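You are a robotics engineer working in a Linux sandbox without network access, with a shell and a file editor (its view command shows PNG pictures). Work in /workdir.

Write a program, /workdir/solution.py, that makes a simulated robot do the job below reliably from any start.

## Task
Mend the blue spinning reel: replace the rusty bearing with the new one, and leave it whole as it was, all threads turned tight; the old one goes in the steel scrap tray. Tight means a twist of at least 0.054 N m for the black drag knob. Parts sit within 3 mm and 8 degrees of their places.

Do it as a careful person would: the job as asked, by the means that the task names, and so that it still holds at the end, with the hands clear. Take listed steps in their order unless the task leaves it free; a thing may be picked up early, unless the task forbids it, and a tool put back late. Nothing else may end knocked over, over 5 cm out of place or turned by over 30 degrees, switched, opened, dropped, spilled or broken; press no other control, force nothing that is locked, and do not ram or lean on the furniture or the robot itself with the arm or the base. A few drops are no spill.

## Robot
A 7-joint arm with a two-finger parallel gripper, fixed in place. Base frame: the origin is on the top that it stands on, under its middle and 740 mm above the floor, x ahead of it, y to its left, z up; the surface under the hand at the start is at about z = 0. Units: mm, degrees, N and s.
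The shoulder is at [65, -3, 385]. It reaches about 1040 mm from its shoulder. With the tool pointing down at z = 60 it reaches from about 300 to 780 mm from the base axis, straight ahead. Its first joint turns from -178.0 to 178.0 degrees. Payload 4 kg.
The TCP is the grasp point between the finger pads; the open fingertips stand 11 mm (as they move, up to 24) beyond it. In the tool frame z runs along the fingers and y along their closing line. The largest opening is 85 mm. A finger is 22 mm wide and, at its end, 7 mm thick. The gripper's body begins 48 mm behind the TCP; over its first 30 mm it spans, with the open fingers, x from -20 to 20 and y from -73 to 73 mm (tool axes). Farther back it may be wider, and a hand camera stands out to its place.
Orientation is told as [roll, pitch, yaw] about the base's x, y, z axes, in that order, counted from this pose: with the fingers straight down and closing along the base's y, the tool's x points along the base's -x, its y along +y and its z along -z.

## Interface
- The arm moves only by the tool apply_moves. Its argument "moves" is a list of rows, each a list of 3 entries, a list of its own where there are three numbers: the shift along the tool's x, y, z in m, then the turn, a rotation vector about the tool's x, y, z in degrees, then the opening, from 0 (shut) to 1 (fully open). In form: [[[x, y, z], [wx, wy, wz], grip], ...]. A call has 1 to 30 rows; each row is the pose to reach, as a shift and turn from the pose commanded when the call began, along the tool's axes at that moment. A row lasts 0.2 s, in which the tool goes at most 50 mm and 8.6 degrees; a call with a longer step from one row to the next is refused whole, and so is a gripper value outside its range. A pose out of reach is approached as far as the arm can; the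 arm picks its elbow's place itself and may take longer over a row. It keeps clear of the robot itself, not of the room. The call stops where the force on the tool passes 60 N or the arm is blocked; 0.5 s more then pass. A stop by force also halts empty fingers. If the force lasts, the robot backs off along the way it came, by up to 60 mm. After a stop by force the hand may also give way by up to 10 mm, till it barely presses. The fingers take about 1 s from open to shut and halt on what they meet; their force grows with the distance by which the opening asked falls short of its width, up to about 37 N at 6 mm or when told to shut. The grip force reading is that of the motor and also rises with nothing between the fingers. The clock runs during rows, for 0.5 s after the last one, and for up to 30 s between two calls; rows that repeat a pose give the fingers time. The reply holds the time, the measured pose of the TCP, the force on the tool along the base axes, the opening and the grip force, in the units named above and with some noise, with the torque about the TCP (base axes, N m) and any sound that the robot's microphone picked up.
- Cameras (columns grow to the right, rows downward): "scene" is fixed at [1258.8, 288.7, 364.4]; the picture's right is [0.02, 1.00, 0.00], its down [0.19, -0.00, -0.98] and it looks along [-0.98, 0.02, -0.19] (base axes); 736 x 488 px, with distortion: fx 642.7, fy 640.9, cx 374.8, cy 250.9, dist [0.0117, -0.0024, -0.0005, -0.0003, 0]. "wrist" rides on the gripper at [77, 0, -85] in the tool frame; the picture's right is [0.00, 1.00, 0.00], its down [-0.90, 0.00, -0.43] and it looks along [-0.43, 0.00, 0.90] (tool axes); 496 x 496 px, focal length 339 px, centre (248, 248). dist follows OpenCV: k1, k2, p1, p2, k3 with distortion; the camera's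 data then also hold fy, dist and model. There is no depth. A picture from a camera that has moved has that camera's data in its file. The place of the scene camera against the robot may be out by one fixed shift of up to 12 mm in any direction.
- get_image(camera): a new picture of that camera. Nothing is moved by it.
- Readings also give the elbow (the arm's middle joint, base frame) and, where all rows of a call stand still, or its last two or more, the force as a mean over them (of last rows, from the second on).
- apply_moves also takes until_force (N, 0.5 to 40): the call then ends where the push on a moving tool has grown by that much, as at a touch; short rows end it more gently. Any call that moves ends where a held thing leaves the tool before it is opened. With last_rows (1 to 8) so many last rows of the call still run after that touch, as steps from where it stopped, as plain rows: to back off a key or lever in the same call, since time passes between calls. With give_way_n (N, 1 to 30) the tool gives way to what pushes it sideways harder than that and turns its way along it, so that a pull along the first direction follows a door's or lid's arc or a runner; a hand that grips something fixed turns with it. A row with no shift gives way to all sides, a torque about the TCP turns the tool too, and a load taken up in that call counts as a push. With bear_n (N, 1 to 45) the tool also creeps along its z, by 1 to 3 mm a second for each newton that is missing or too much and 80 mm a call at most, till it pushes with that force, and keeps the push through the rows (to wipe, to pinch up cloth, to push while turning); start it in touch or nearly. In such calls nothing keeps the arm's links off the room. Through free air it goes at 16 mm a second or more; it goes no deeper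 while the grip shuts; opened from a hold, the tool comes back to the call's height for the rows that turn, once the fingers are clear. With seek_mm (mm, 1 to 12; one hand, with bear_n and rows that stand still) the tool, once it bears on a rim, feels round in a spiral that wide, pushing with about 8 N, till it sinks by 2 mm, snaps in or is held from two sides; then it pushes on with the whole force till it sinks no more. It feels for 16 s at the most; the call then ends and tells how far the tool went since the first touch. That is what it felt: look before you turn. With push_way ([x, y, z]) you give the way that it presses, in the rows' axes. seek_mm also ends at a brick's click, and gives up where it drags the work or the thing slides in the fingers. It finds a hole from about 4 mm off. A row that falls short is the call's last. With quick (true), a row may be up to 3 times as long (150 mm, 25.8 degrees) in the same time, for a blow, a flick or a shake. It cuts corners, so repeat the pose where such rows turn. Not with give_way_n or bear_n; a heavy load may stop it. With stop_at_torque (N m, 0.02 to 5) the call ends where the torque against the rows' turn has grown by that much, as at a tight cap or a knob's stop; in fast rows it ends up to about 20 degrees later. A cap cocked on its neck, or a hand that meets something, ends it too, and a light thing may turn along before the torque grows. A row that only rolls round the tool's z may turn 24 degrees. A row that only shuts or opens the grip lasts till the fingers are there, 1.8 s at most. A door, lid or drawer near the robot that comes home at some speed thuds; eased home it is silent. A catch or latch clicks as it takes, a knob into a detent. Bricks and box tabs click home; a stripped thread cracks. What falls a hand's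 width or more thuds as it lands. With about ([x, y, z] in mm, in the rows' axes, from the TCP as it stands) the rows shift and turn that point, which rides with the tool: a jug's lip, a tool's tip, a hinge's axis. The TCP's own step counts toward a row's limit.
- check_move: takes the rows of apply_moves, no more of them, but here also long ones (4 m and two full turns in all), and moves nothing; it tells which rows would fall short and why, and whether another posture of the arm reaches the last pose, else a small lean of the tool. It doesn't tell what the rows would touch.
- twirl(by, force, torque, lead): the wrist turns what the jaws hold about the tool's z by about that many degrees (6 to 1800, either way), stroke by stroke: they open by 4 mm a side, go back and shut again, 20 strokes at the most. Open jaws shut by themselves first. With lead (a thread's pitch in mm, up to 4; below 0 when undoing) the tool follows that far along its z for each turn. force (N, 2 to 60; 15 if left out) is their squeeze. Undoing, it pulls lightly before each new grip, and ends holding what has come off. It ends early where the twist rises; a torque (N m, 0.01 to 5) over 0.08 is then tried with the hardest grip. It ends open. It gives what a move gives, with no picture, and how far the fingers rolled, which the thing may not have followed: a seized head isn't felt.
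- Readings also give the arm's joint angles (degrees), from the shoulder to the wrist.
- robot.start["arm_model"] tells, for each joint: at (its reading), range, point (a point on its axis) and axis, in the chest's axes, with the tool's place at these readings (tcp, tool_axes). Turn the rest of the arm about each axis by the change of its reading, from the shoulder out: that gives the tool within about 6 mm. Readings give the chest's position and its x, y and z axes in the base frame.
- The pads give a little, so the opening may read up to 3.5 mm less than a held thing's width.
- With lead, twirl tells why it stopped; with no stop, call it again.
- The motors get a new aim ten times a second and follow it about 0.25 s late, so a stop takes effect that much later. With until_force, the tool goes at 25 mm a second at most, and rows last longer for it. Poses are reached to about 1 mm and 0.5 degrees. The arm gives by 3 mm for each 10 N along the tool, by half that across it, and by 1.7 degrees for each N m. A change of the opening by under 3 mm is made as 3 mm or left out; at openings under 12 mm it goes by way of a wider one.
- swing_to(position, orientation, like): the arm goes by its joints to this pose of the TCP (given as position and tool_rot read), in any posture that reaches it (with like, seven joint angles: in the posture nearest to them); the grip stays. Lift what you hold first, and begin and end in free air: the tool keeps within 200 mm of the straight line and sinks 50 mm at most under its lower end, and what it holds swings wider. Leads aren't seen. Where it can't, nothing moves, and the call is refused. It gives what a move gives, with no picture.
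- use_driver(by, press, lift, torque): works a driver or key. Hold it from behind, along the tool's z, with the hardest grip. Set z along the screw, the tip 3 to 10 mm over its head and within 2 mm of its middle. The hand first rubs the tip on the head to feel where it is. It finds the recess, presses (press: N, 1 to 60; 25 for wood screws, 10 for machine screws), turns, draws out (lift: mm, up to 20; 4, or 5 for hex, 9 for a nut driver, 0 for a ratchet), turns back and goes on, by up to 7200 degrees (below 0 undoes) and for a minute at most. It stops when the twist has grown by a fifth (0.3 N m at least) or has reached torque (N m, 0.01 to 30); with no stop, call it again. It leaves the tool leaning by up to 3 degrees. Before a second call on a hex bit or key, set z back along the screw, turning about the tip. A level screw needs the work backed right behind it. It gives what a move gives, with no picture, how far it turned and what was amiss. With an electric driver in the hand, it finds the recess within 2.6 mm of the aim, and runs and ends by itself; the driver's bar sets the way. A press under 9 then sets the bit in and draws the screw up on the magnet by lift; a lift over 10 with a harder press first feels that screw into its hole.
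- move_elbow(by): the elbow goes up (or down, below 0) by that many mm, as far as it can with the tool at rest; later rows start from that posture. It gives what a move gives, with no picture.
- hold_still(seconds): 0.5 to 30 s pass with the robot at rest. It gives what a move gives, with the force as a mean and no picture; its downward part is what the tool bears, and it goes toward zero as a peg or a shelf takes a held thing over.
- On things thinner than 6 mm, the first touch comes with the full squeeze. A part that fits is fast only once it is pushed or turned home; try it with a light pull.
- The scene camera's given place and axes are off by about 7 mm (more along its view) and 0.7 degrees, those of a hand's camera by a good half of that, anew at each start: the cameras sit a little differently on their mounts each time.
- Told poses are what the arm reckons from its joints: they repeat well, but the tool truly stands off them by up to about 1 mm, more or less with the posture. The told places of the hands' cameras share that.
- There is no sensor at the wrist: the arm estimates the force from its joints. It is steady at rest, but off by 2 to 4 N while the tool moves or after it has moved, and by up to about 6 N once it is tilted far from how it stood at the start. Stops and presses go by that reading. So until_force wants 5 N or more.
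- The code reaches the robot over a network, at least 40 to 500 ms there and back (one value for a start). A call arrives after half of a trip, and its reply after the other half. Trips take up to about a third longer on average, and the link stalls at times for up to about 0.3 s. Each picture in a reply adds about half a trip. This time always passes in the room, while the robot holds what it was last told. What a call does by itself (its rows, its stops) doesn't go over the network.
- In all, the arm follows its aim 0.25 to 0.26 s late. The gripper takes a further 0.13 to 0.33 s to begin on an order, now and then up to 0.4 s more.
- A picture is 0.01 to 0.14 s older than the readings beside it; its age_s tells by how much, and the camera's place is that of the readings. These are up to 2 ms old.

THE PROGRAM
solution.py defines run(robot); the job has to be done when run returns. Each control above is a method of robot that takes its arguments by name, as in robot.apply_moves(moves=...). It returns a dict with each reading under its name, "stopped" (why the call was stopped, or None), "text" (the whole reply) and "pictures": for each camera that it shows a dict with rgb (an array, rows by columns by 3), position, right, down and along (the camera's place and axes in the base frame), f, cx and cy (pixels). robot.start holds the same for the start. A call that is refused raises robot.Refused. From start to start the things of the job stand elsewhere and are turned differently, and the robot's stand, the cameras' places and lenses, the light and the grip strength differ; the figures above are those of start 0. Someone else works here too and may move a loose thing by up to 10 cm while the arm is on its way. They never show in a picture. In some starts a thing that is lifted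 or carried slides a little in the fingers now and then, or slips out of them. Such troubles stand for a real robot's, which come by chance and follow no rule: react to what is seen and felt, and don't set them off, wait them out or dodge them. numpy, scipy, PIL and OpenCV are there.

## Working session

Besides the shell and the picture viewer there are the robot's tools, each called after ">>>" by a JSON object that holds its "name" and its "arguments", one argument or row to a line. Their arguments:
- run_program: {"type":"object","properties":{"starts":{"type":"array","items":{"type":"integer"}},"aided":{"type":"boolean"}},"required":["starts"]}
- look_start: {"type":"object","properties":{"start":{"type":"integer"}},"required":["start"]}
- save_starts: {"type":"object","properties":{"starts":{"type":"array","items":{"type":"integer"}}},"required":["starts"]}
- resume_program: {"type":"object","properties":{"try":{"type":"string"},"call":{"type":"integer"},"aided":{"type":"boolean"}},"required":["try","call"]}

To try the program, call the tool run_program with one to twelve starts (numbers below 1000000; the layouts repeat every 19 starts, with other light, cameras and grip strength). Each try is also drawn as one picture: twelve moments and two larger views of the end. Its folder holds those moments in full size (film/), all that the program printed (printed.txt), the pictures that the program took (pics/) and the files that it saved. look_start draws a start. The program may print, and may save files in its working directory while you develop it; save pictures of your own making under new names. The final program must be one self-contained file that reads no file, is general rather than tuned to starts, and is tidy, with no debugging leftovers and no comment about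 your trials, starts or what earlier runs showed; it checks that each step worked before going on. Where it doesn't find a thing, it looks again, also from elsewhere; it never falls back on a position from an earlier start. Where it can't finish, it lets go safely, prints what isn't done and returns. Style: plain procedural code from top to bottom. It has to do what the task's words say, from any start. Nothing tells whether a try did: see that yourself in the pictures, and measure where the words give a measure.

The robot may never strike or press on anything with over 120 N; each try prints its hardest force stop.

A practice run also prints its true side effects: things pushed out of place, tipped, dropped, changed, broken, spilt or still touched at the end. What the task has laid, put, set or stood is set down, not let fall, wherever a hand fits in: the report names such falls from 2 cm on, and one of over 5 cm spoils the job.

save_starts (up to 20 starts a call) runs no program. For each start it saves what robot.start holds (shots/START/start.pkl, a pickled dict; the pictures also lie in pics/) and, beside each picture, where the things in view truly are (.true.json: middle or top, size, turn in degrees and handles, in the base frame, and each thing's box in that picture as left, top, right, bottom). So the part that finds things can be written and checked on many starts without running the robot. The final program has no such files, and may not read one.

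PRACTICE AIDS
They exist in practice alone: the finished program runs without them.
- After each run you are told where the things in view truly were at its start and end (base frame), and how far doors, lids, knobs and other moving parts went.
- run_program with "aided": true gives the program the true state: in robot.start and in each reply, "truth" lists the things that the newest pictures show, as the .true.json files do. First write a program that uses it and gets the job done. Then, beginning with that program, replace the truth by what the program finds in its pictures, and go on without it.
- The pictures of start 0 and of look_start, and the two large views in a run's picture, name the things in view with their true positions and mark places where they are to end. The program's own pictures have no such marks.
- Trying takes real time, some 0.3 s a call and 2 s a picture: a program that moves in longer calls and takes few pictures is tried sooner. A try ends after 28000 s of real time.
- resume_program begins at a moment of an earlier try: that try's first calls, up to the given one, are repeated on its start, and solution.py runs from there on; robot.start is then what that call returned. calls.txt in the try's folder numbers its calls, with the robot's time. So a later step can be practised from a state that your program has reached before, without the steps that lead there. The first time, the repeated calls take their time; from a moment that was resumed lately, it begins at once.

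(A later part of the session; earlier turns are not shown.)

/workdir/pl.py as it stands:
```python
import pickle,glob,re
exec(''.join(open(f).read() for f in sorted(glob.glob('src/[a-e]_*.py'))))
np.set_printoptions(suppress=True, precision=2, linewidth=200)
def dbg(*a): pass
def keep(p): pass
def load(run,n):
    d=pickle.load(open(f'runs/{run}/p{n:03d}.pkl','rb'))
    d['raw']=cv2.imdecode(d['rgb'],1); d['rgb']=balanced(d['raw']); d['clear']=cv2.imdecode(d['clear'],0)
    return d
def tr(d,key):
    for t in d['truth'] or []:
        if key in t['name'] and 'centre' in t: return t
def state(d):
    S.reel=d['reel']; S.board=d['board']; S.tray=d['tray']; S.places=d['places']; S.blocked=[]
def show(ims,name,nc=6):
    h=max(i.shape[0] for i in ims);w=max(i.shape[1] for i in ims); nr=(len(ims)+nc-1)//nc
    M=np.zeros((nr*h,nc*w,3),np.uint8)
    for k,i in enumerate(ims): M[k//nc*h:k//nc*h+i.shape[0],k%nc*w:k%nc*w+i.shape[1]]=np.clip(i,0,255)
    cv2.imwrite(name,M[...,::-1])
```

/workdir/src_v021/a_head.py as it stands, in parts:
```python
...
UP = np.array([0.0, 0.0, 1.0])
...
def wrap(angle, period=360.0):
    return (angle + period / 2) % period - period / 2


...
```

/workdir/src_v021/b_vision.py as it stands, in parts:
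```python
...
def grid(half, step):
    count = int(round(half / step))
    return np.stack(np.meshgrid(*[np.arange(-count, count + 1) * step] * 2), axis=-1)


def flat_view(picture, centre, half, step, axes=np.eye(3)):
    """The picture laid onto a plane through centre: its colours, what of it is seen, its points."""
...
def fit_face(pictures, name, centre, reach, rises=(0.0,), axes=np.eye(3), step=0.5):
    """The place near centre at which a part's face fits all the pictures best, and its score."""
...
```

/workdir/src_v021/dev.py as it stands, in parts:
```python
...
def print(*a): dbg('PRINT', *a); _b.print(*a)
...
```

View /workdir/runs/021_start55/film.png

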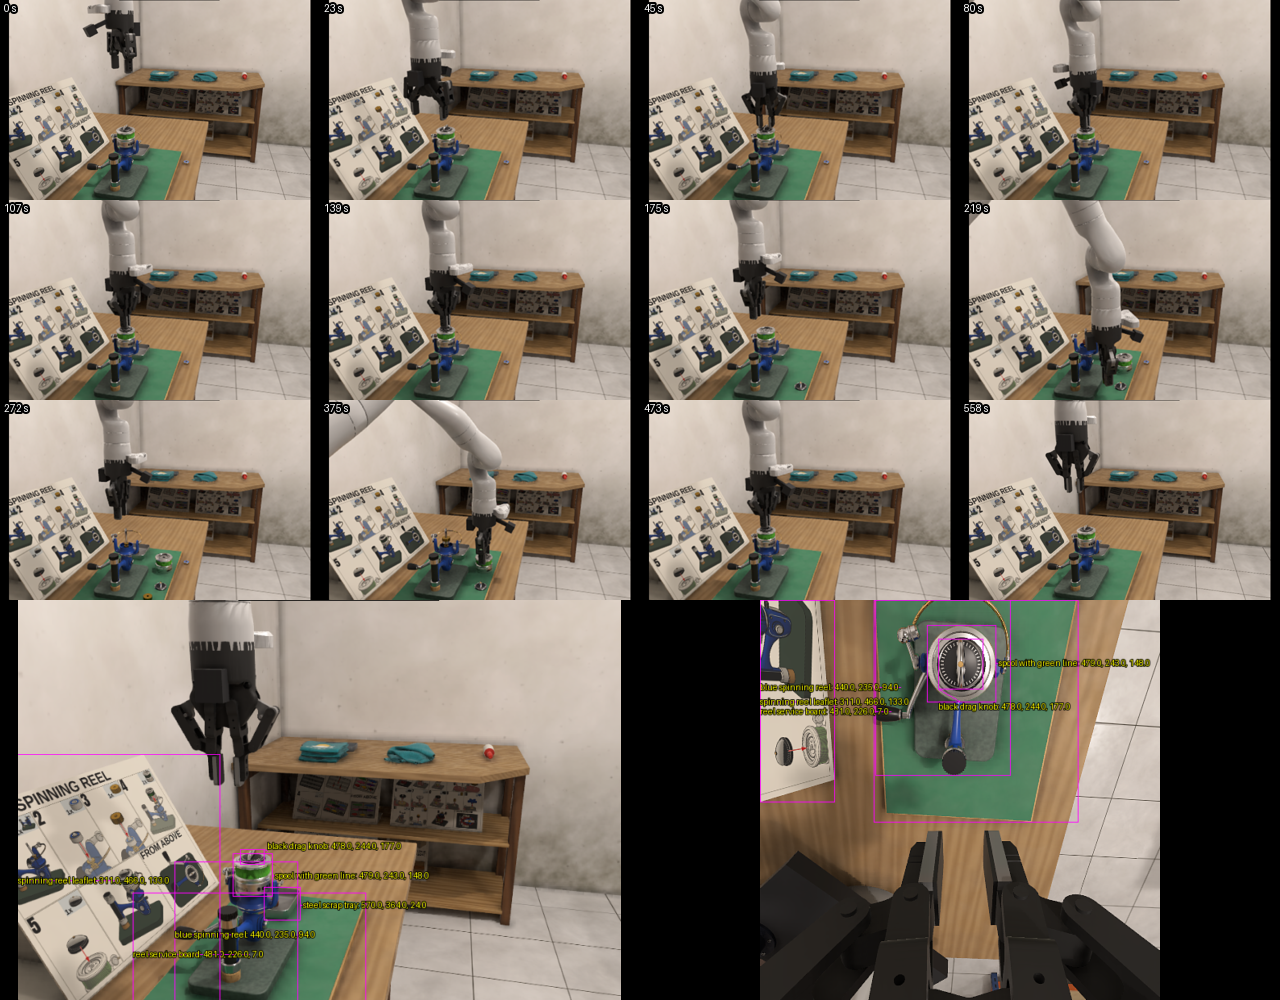

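View /workdir/runs/021_start47/film.png

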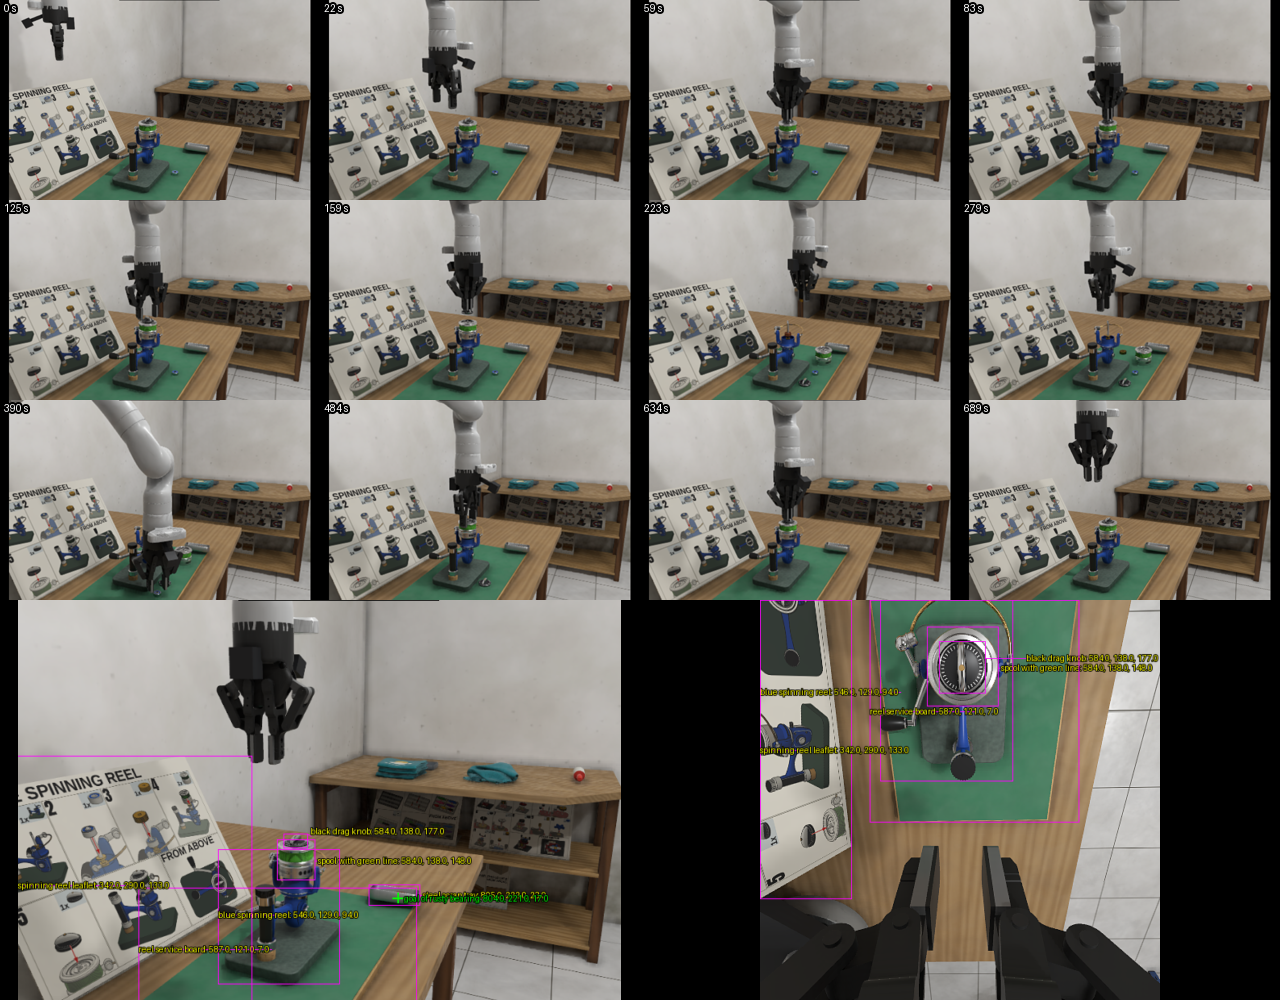

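```bash
cd /workdir && cat > v.py <<'EOF'
from pl import *
ims=[load('021_start47',n)['raw'] for n in (25,30)]+[load('021_start55',25)['raw']]+[load('021_start51',n)['raw'] for n in (29,30,32)]
show(ims,'m.png',3)
EOF
python3 v.py; echo "--- 54"; sed -n '/fit the new/,/fit the click/p' runs/021_start54/log.txt | cut -c1-200 | grep -v -E "^   \. apply [0-9]+  " | head -70; grep -c "^PIC" runs/021_start54/log.txt;  grep -E "^(in hand|=====)" runs/021_start54/log.txt
```

```text
--- 54
===== fit the new bearing
PIC 27 
  is_part collar [488.94 365.19 128.  ] [0. 0. 1.] [0.65] [0.61]
PIC 28 
  likely new bearing 1.05 [383.36 361.04  23.  ]
  likely new bearing 0.50 [511.24 294.92  23.  ]
PIC 29 
  flat new bearing 1.23 [383.43 360.92  19.  ]
  is_part new bearing [383.41 361.75  23.  ] [0. 0. 1.] [0.82 0.77] [0.75 0.62]
grasp new bearing offset=[-0.79  1.36 23.75] yaw=300.00 lean=-22.50 slide=7.63 bite=1.85 room=18.51 cost=55.12 hold=4.50 width=19.70 opening=32.00 square=False
PIC 30 
   . apply 11 {'until_force': 7.0} 294.70 (752) [381.1, 368.1, 53.9] [0.0, -22.5, -60.0] F [0.2, 0.2, 1.5] Tz -0.03 w 31.20 j [64, 5, 44]
PIC 31 
   . apply 4 {'until_force': 7.0} 296.40 (756) [382.7, 364.0, 42.8] [0.1, -22.4, -60.1] F [1.1, -1.6, 1.8] Tz 0.10 w 31.20 j [64, 6, 44]
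   . apply 1 {'until_force': 7.0} 298.40 (761) [383.2, 363.2, 44.6] [0.1, -22.4, -60.1] F [1.0, -1.3, 0.5] Tz 0.00 w 19.50 j [64, 6, 44]
   . apply 13 {'until_force': 9.0} 302.40 (770) [374.0, 379.2, 90.6] [0.0, -22.5, -60.1] F [0.8, -1.2, -1.7] Tz -0.07 w 19.50 j [65, 5, 45]
spot new bearing [371.97 337.68  14.  ] offset=[-1.11  1.11 23.75] yaw=315.00 lean=-22.50 slide=7.63 bite=1.85 room=30.35 cost=0.60
PIC 32 
  taken 0 1789
   . apply 12 {'until_force': 8.0} 313.20 (795) [371.2, 339.1, 56.1] [0.0, -22.4, -44.9] F [-0.3, -1.6, 0.9] Tz 0.14 w 19.50 j [65, 6, 48]
   . apply 15 {'until_force': 5.5} 316.20 (803) [371.3, 339.1, 42.6] [0.0, -22.4, -44.9] F [0.4, -1.0, 2.6] Tz 0.04 w 19.50 j [66, 6, 47]
     >> stopped in row 12: touch
PIC 33 
  likely new bearing 1.09 [372.89 336.55  23.  ]
PIC 34 
  flat new bearing 1.19 [373.2  336.68  21.  ]
  is_part new bearing [372.9  337.02  23.  ] [0. 0. 1.] [0.85 0.81] [0.81 0.75]
grasp new bearing offset=[ 0.11 -0.11 23.42] yaw=315.10 lean=-15.00 slide=6.21 bite=1.82 room=18.55 cost=51.00 hold=4.50 width=19.70 opening=32.00 square=False
PIC 35 
  again [-0.7   0.59  0.  ]
  is_part new bearing [372.21 337.61  23.  ] [0. 0. 1.] [0.83 0.78] [0.92 0.72]
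   . apply 11 {'until_force': 7.0} 331.90 (828) [370.2, 339.6, 53.9] [-0.1, -15.1, -45.1] F [0.2, -1.2, 1.4] Tz 0.03 w 30.80 j [59, 2, 55]
PIC 36 
   . apply 4 {'until_force': 7.0} 333.50 (832) [372.2, 336.9, 41.8] [-0.1, -15.1, -45.1] F [-0.3, -1.2, 1.4] Tz 0.10 w 30.80 j [59, 3, 54]
   . apply 1 {'until_force': 7.0} 335.80 (838) [372.2, 337.3, 43.9] [-0.1, -15.0, -45.1] F [0.2, -1.6, 0.0] Tz -0.16 w 19.50 j [58, 2, 55]
   . apply 13 {'until_force': 9.0} 339.00 (846) [362.9, 347.0, 92.1] [-0.1, -15.1, -45.1] F [0.6, -0.9, -0.3] Tz -0.03 w 19.50 j [59, 0, 56]
spot new bearing [371.97 337.68  14.  ] offset=[ 0.11 -0.11 23.42] yaw=315.10 lean=-15.00 slide=6.21 bite=1.82 room=18.91 cost=0.00
PIC 37 
  taken 0 1789
   . apply 12 {'until_force': 8.0} 349.20 (873) [371.7, 337.0, 55.8] [0.0, -14.9, -45.0] F [-0.5, -0.2, 0.7] Tz 0.05 w 19.50 j [58, 2, 55]
   . apply 15 {'until_force': 5.5} 352.40 (881) [371.3, 337.6, 41.9] [0.0, -14.9, -45.0] F [0.4, -1.1, 1.7] Tz 0.17 w 19.50 j [58, 2, 54]
     >> stopped in row 13: touch
PIC 38 
  likely new bearing 1.07 [372.24 335.98  23.  ]
PIC 39 
  flat new bearing 1.17 [372.45 336.37  21.  ]
  is_part new bearing [372.16 336.61  23.  ] [0. 0. 1.] [0.83 0.76] [0.78 0.65]
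grasp new bearing offset=[ 0.11 -0.11 23.42] yaw=315.00 lean=-15.00 slide=6.21 bite=1.82 room=18.98 cost=51.00 hold=4.50 width=19.70 opening=32.00 square=False
PIC 40 
  again [-1.51  0.91  0.  ]
  is_part new bearing [370.65 337.51  23.  ] [0. 0. 1.] [0.83 0.7 ] [0.91 0.54]
   . apply 11 {'until_force': 7.0} 367.60 (907) [369.8, 339.1, 54.1] [0.0, -15.2, -45.0] F [0.5, -0.3, 1.3] Tz 0.04 w 30.80 j [58, 1, 53]
PIC 41 
   . apply 4 {'until_force': 7.0} 369.20 (910) [371.6, 337.1, 41.6] [0.1, -15.1, -45.0] F [0.5, -0.5, 0.8] Tz 0.15 w 30.80 j [58, 2, 53]
   . apply 1 {'until_force': 7.0} 371.30 (915) [371.5, 337.2, 43.7] [0.1, -15.1, -45.0] F [0.9, -1.7, -0.3] Tz 0.19 w 19.10 j [58, 2, 53]
   . apply 13 {'until_force': 9.0} 374.50 (923) [361.7, 346.2, 92.4] [0.1, -15.1, -45.0] F [1.2, -0.8, -1.8] Tz 0.12 w 19.10 j [58, -1, 54]
spot new bearing [371.97 337.68  14.  ] offset=[ 0.11 -0.11 23.42] yaw=315.00 lean=-15.00 slide=6.21 bite=1.82 room=18.80 cost=0.00
PIC 42 
  taken 0 1789
   . apply 12 {'until_force': 8.0} 384.60 (945) [372.7, 337.0, 55.4] [0.1, -15.2, -44.8] F [0.1, -0.7, 0.9] Tz 0.21 w 19.10 j [58, 1, 54]
   . apply 15 {'until_force': 5.5} 388.00 (951) [372.2, 337.8, 41.8] [0.1, -15.2, -44.8] F [0.4, -1.1, 0.4] Tz 0.01 w 19.10 j [58, 2, 53]
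     >> stopped in row 13: touch
PIC 43 
  likely new bearing 1.08 [372.29 336.7   23.  ]
PIC 44 
  flat new bearing 1.17 [372.61 336.93  21.  ]
  is_part new bearing [372.31 337.24  23.  ] [0. 0. 1.] [0.84 0.79] [0.79 0.72]
grasp new bearing offset=[ 0.11 -0.11 23.42] yaw=315.23 lean=-15.00 slide=6.21 bite=1.82 room=19.32 cost=51.00 hold=4.50 width=19.70 opening=32.00 square=False
PIC 45 
  again [-0.48  0.55  0.  ]
88
===== find the reel, the tray and the new bearing
===== take off the drag knob
===== take off the spool
===== take off the click gear
===== put the rusty bearing in the scrap tray
===== fit the new bearing
in hand new bearing 1.14 [-1.03 -0.42  0.  ]
===== fit the click gear
in hand click gear 0.92 [-0.24 -0.55  0.  ]
===== fit the spool
in hand spool 0.65 [ 0.22 -0.39  0.  ]
===== screw the drag knob tight
in hand drag knob 0.46 [ 0.13 -0.9   0.  ]
```

View /workdir/m.png

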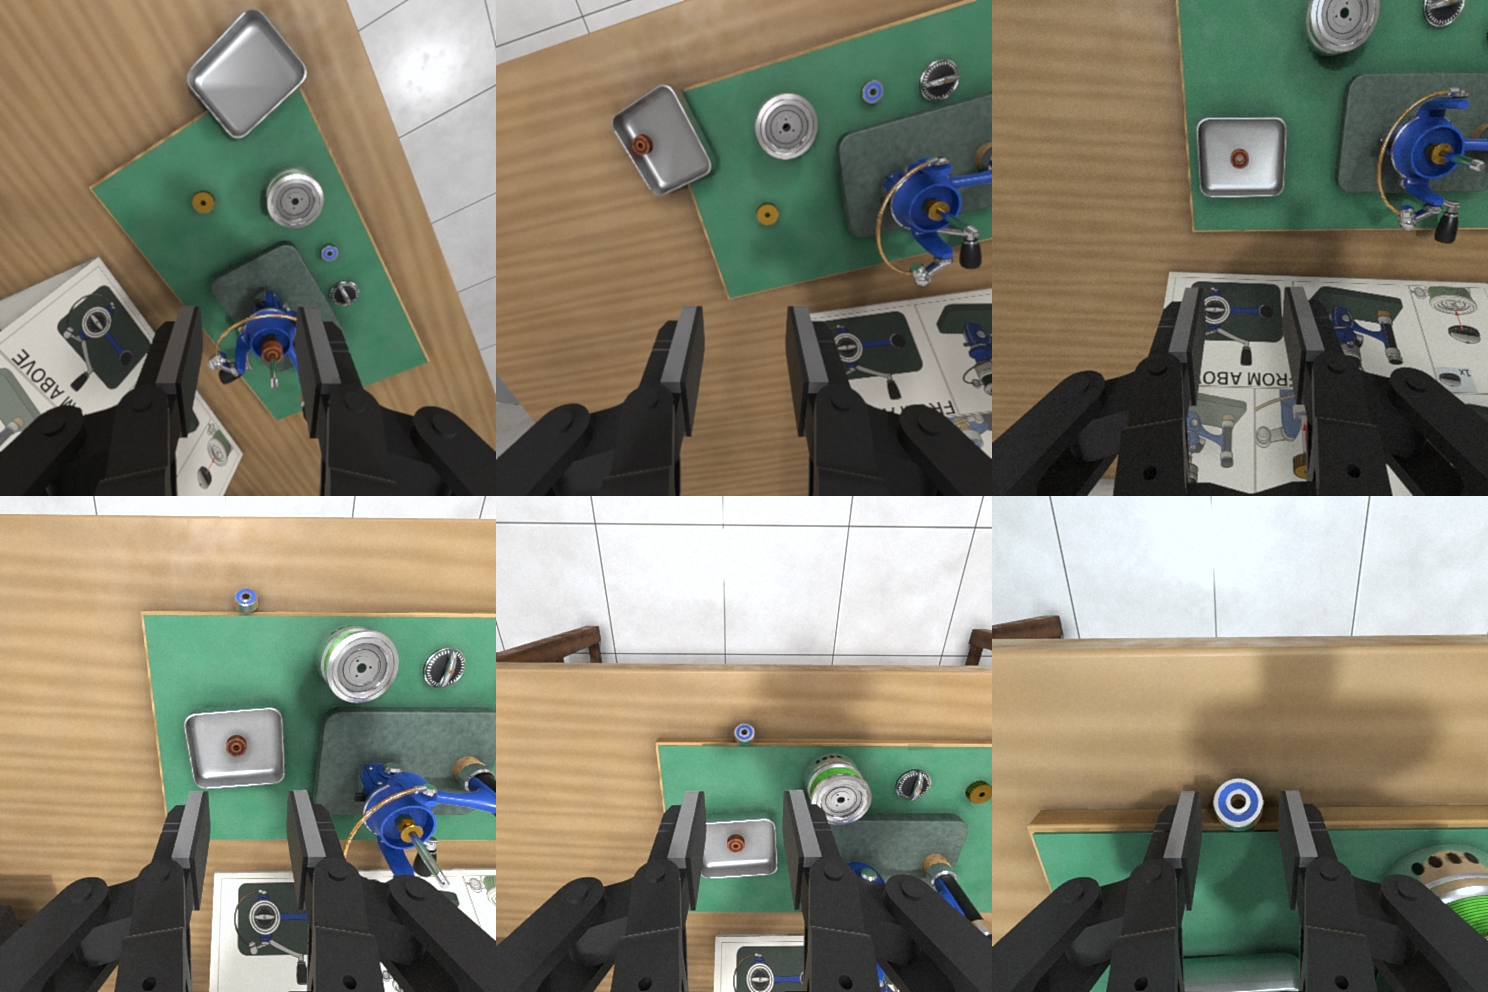

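```bash
cd /workdir && sed -n '/^PIC 45/,/missed the new/p' runs/021_start54/log.txt | cut -c1-170 | grep -v -E "^   \. apply [0-9]+  " | tail -32; cat > t22.py <<'EOF'
import glob,re,collections,numpy as np
D=collections.defaultdict(list)
for f in sorted(glob.glob('runs/019_*/log.txt')+glob.glob('runs/02[01]_*/log.txt')):
    L=open(f).read().split('\n')
    for a,l in zip(L,L[1:]):
        m=re.match(r'  is_part (.*?) \[(.*?)\] \[(.*?)\] \[(.*?)\] \[(.*?)\]',l)
        if m and a.startswith('  flat ') and not a.startswith('  flat again'):
            c=np.array(m[4].split(),float); sc=float(re.search(r' ([\d.]+) \[',a)[1])
            if sc>0.7: D[m[1]].append((round(c.min()/c.max(),2),sc,f[9:16]))
for k in D: print(k,len(D[k]),sorted(D[k])[:12])
EOF
python3 t22.py
cat > t23.py <<'EOF'
from pl import *
def spin(picture, face):
    colours, _, _ = flat_view(picture, face, 9, 0.25)
    offsets = grid(9, 0.25) @ (1, 1j)
    shade = np.log(colours.mean(axis=-1) + 25)
    dots = np.maximum(cv2.medianBlur(shade, 5) * 0 + cv2.morphologyEx(shade, cv2.MORPH_BLACKHAT, np.ones((11, 11))), 0)
    ring = np.abs(np.abs(offsets) - 6.3) < 1.0
    z=(dots[ring] * (offsets[ring] / np.abs(offsets[ring])) ** 3).sum()
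    return np.degrees(np.angle(z)) / 3, abs(z)/dots[ring].sum(), colours
ims=[]
for f in sorted(glob.glob('runs/019_*/log.txt'))+['runs/021_start60/log.txt','runs/020_start33/log.txt']:
    run=f.split('/')[1]; n=0; out=[]
    for l in open(f):
        if l.startswith('PIC'): n=int(l.split()[1])
        m=re.match(r'  is_part spool \[(.*?)\] \[.*?\] \[[\d.]+\] ',l); h=l.startswith('in hand spool')
        if m or h:
            d=load(run,n); state(d)
            if h:
                d['clear'][:]=1; _,face=fit_face([d],'spool',d['tcp']+(44.5-d['held']['drop'])*UP,7)
            else: face=np.array(m[1].split(),float)
            a,q,c=spin(d,face); t=tr(d,'spool')
            out.append('%s %.0f (%.2f)'%('hand' if h else 'shaft',wrap(a-(t['yaw'] if t else 0),120),q)); ims.append(cv2.resize(c,None,fx=2,fy=2))
    print(run,' | '.join(out))
show(ims[:24],'m.png',8)
EOF
python3 t23.py
```

```text
PIC 45 
  again [-0.48  0.55  0.  ]
  is_part new bearing [371.82 337.79  23.  ] [0. 0. 1.] [0.82 0.81] [0.92 0.76]
   . apply 11 {'until_force': 7.0} 406.00 (975) [369.2, 340.5, 54.1] [0.0, -15.2, -44.4] F [0.0, -2.1, 3.1] Tz 0.05 w 32.80 j [58, 0, 53]
PIC 46 
   . apply 4 {'until_force': 7.0} 407.70 (977) [371.3, 337.9, 41.9] [0.0, -15.2, -44.4] F [-0.9, -1.1, 2.1] Tz 0.13 w 32.80 j [58, 1, 52]
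PRINT the fingers closed to 0.0 mm and missed the new bearing; trying again
rusty bearing 35 [(np.float64(0.65), 0.88, 'start31'), (np.float64(0.73), 1.06, 'start55'), (np.float64(0.77), 0.96, 'start46'), (np.float64(0.81), 1.0, 'start44'), (np.float64(0.87), 1.02, 'start22'), (np.float64(0.88), 0.9, 'start19'), (np.float64(0.89), 0.93, 'start29'), (np.float64(0.91), 0.9, 'start47'), (np.float64(0.91), 1.0, 'start72'), (np.float64(0.91), 1.07, 'start54'), (np.float64(0.92), 1.05, 'start32'), (np.float64(0.93), 0.99, 'start28')]
new bearing 95 [(np.float64(0.12), 0.75, 'start23'), (np.float64(0.31), 0.83, 'start55'), (np.float64(0.45), 0.91, 'start51'), (np.float64(0.47), 0.92, 'start51'), (np.float64(0.48), 0.92, 'start51'), (np.float64(0.48), 0.93, 'start51'), (np.float64(0.49), 0.91, 'start51'), (np.float64(0.53), 0.92, 'start51'), (np.float64(0.78), 1.23, 'start34'), (np.float64(0.8), 1.23, 'start47'), (np.float64(0.82), 1.04, 'start46'), (np.float64(0.82), 1.06, 'start39')]
click gear 40 [(np.float64(0.89), 1.19, 'start13'), (np.float64(0.89), 1.2, 'start13'), (np.float64(0.9), 1.13, 'start46'), (np.float64(0.9), 1.18, 'start13'), (np.float64(0.91), 1.13, 'start36'), (np.float64(0.92), 1.05, 'start44'), (np.float64(0.93), 1.17, 'start43'), (np.float64(0.93), 1.17, 'start60'), (np.float64(0.94), 1.16, 'start30'), (np.float64(0.94), 1.17, 'start21'), (np.float64(0.94), 1.2, 'start33'), (np.float64(0.95), 1.13, 'start45')]
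spool 43 [(np.float64(0.63), 1.06, 'start41'), (np.float64(0.66), 0.98, 'start20'), (np.float64(0.85), 0.95, 'start29'), (np.float64(0.85), 1.07, 'start41'), (np.float64(0.85), 1.09, 'start32'), (np.float64(0.87), 1.02, 'start55'), (np.float64(0.87), 1.06, 'start25'), (np.float64(0.88), 0.99, 'start30'), (np.float64(0.88), 0.99, 'start51'), (np.float64(0.88), 1.0, 'start45'), (np.float64(0.88), 1.07, 'start34'), (np.float64(0.89), 0.96, 'start54')]
drag knob 48 [(np.float64(0.74), 0.77, 'start26'), (np.float64(0.76), 0.82, 'start22'), (np.float64(0.79), 0.87, 'start13'), (np.float64(0.82), 0.86, 'start23'), (np.float64(0.82), 0.95, 'start55'), (np.float64(0.84), 0.81, 'start28'), (np.float64(0.84), 0.99, 'start34'), (np.float64(0.85), 0.75, 'start26'), (np.float64(0.85), 0.88, 'start22'), (np.float64(0.86), 0.77, 'start36'), (np.float64(0.86), 0.99, 'start43'), (np.float64(0.87), 0.72, 'start26')]
019_start13 shaft 20 (0.73) | hand 20 (0.88) | shaft 20 (0.72) | shaft 20 (0.73)
019_start19 shaft 20 (0.82) | hand 20 (0.90) | shaft 20 (0.79)
019_start20 shaft 20 (0.69) | hand 20 (0.87) | shaft 20 (0.73)
019_start21 shaft 20 (0.66) | hand 20 (0.86) | shaft 20 (0.72) | shaft 20 (0.66)
019_start22 shaft 20 (0.76) | hand 19 (0.92) | shaft 19 (0.83) | shaft 19 (0.79)
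019_start23 shaft 19 (0.70) | hand 20 (0.89) | shaft 20 (0.76) | shaft 20 (0.74)
019_start24 shaft 20 (0.74) | hand 20 (0.89) | hand 20 (0.89) | shaft 20 (0.74)
019_start25 shaft 20 (0.73) | hand 20 (0.87) | shaft 20 (0.74)
019_start26 shaft 19 (0.71) | hand 20 (0.86) | shaft 20 (0.71) | shaft 19 (0.68) | shaft 19 (0.66)
019_start28 shaft 20 (0.84) | hand 20 (0.90) | shaft 20 (0.81)
019_start32 shaft 20 (0.78) | hand 20 (0.92) | shaft 20 (0.81)
019_start36 shaft 19 (0.72) | hand 20 (0.90) | shaft 20 (0.82)
021_start60 shaft -55 (0.69) | hand 25 (0.88) | hand 25 (0.88) | shaft 24 (0.76)
020_start33 shaft -55 (0.69) | hand 56 (0.86) | shaft 56 (0.71)
```

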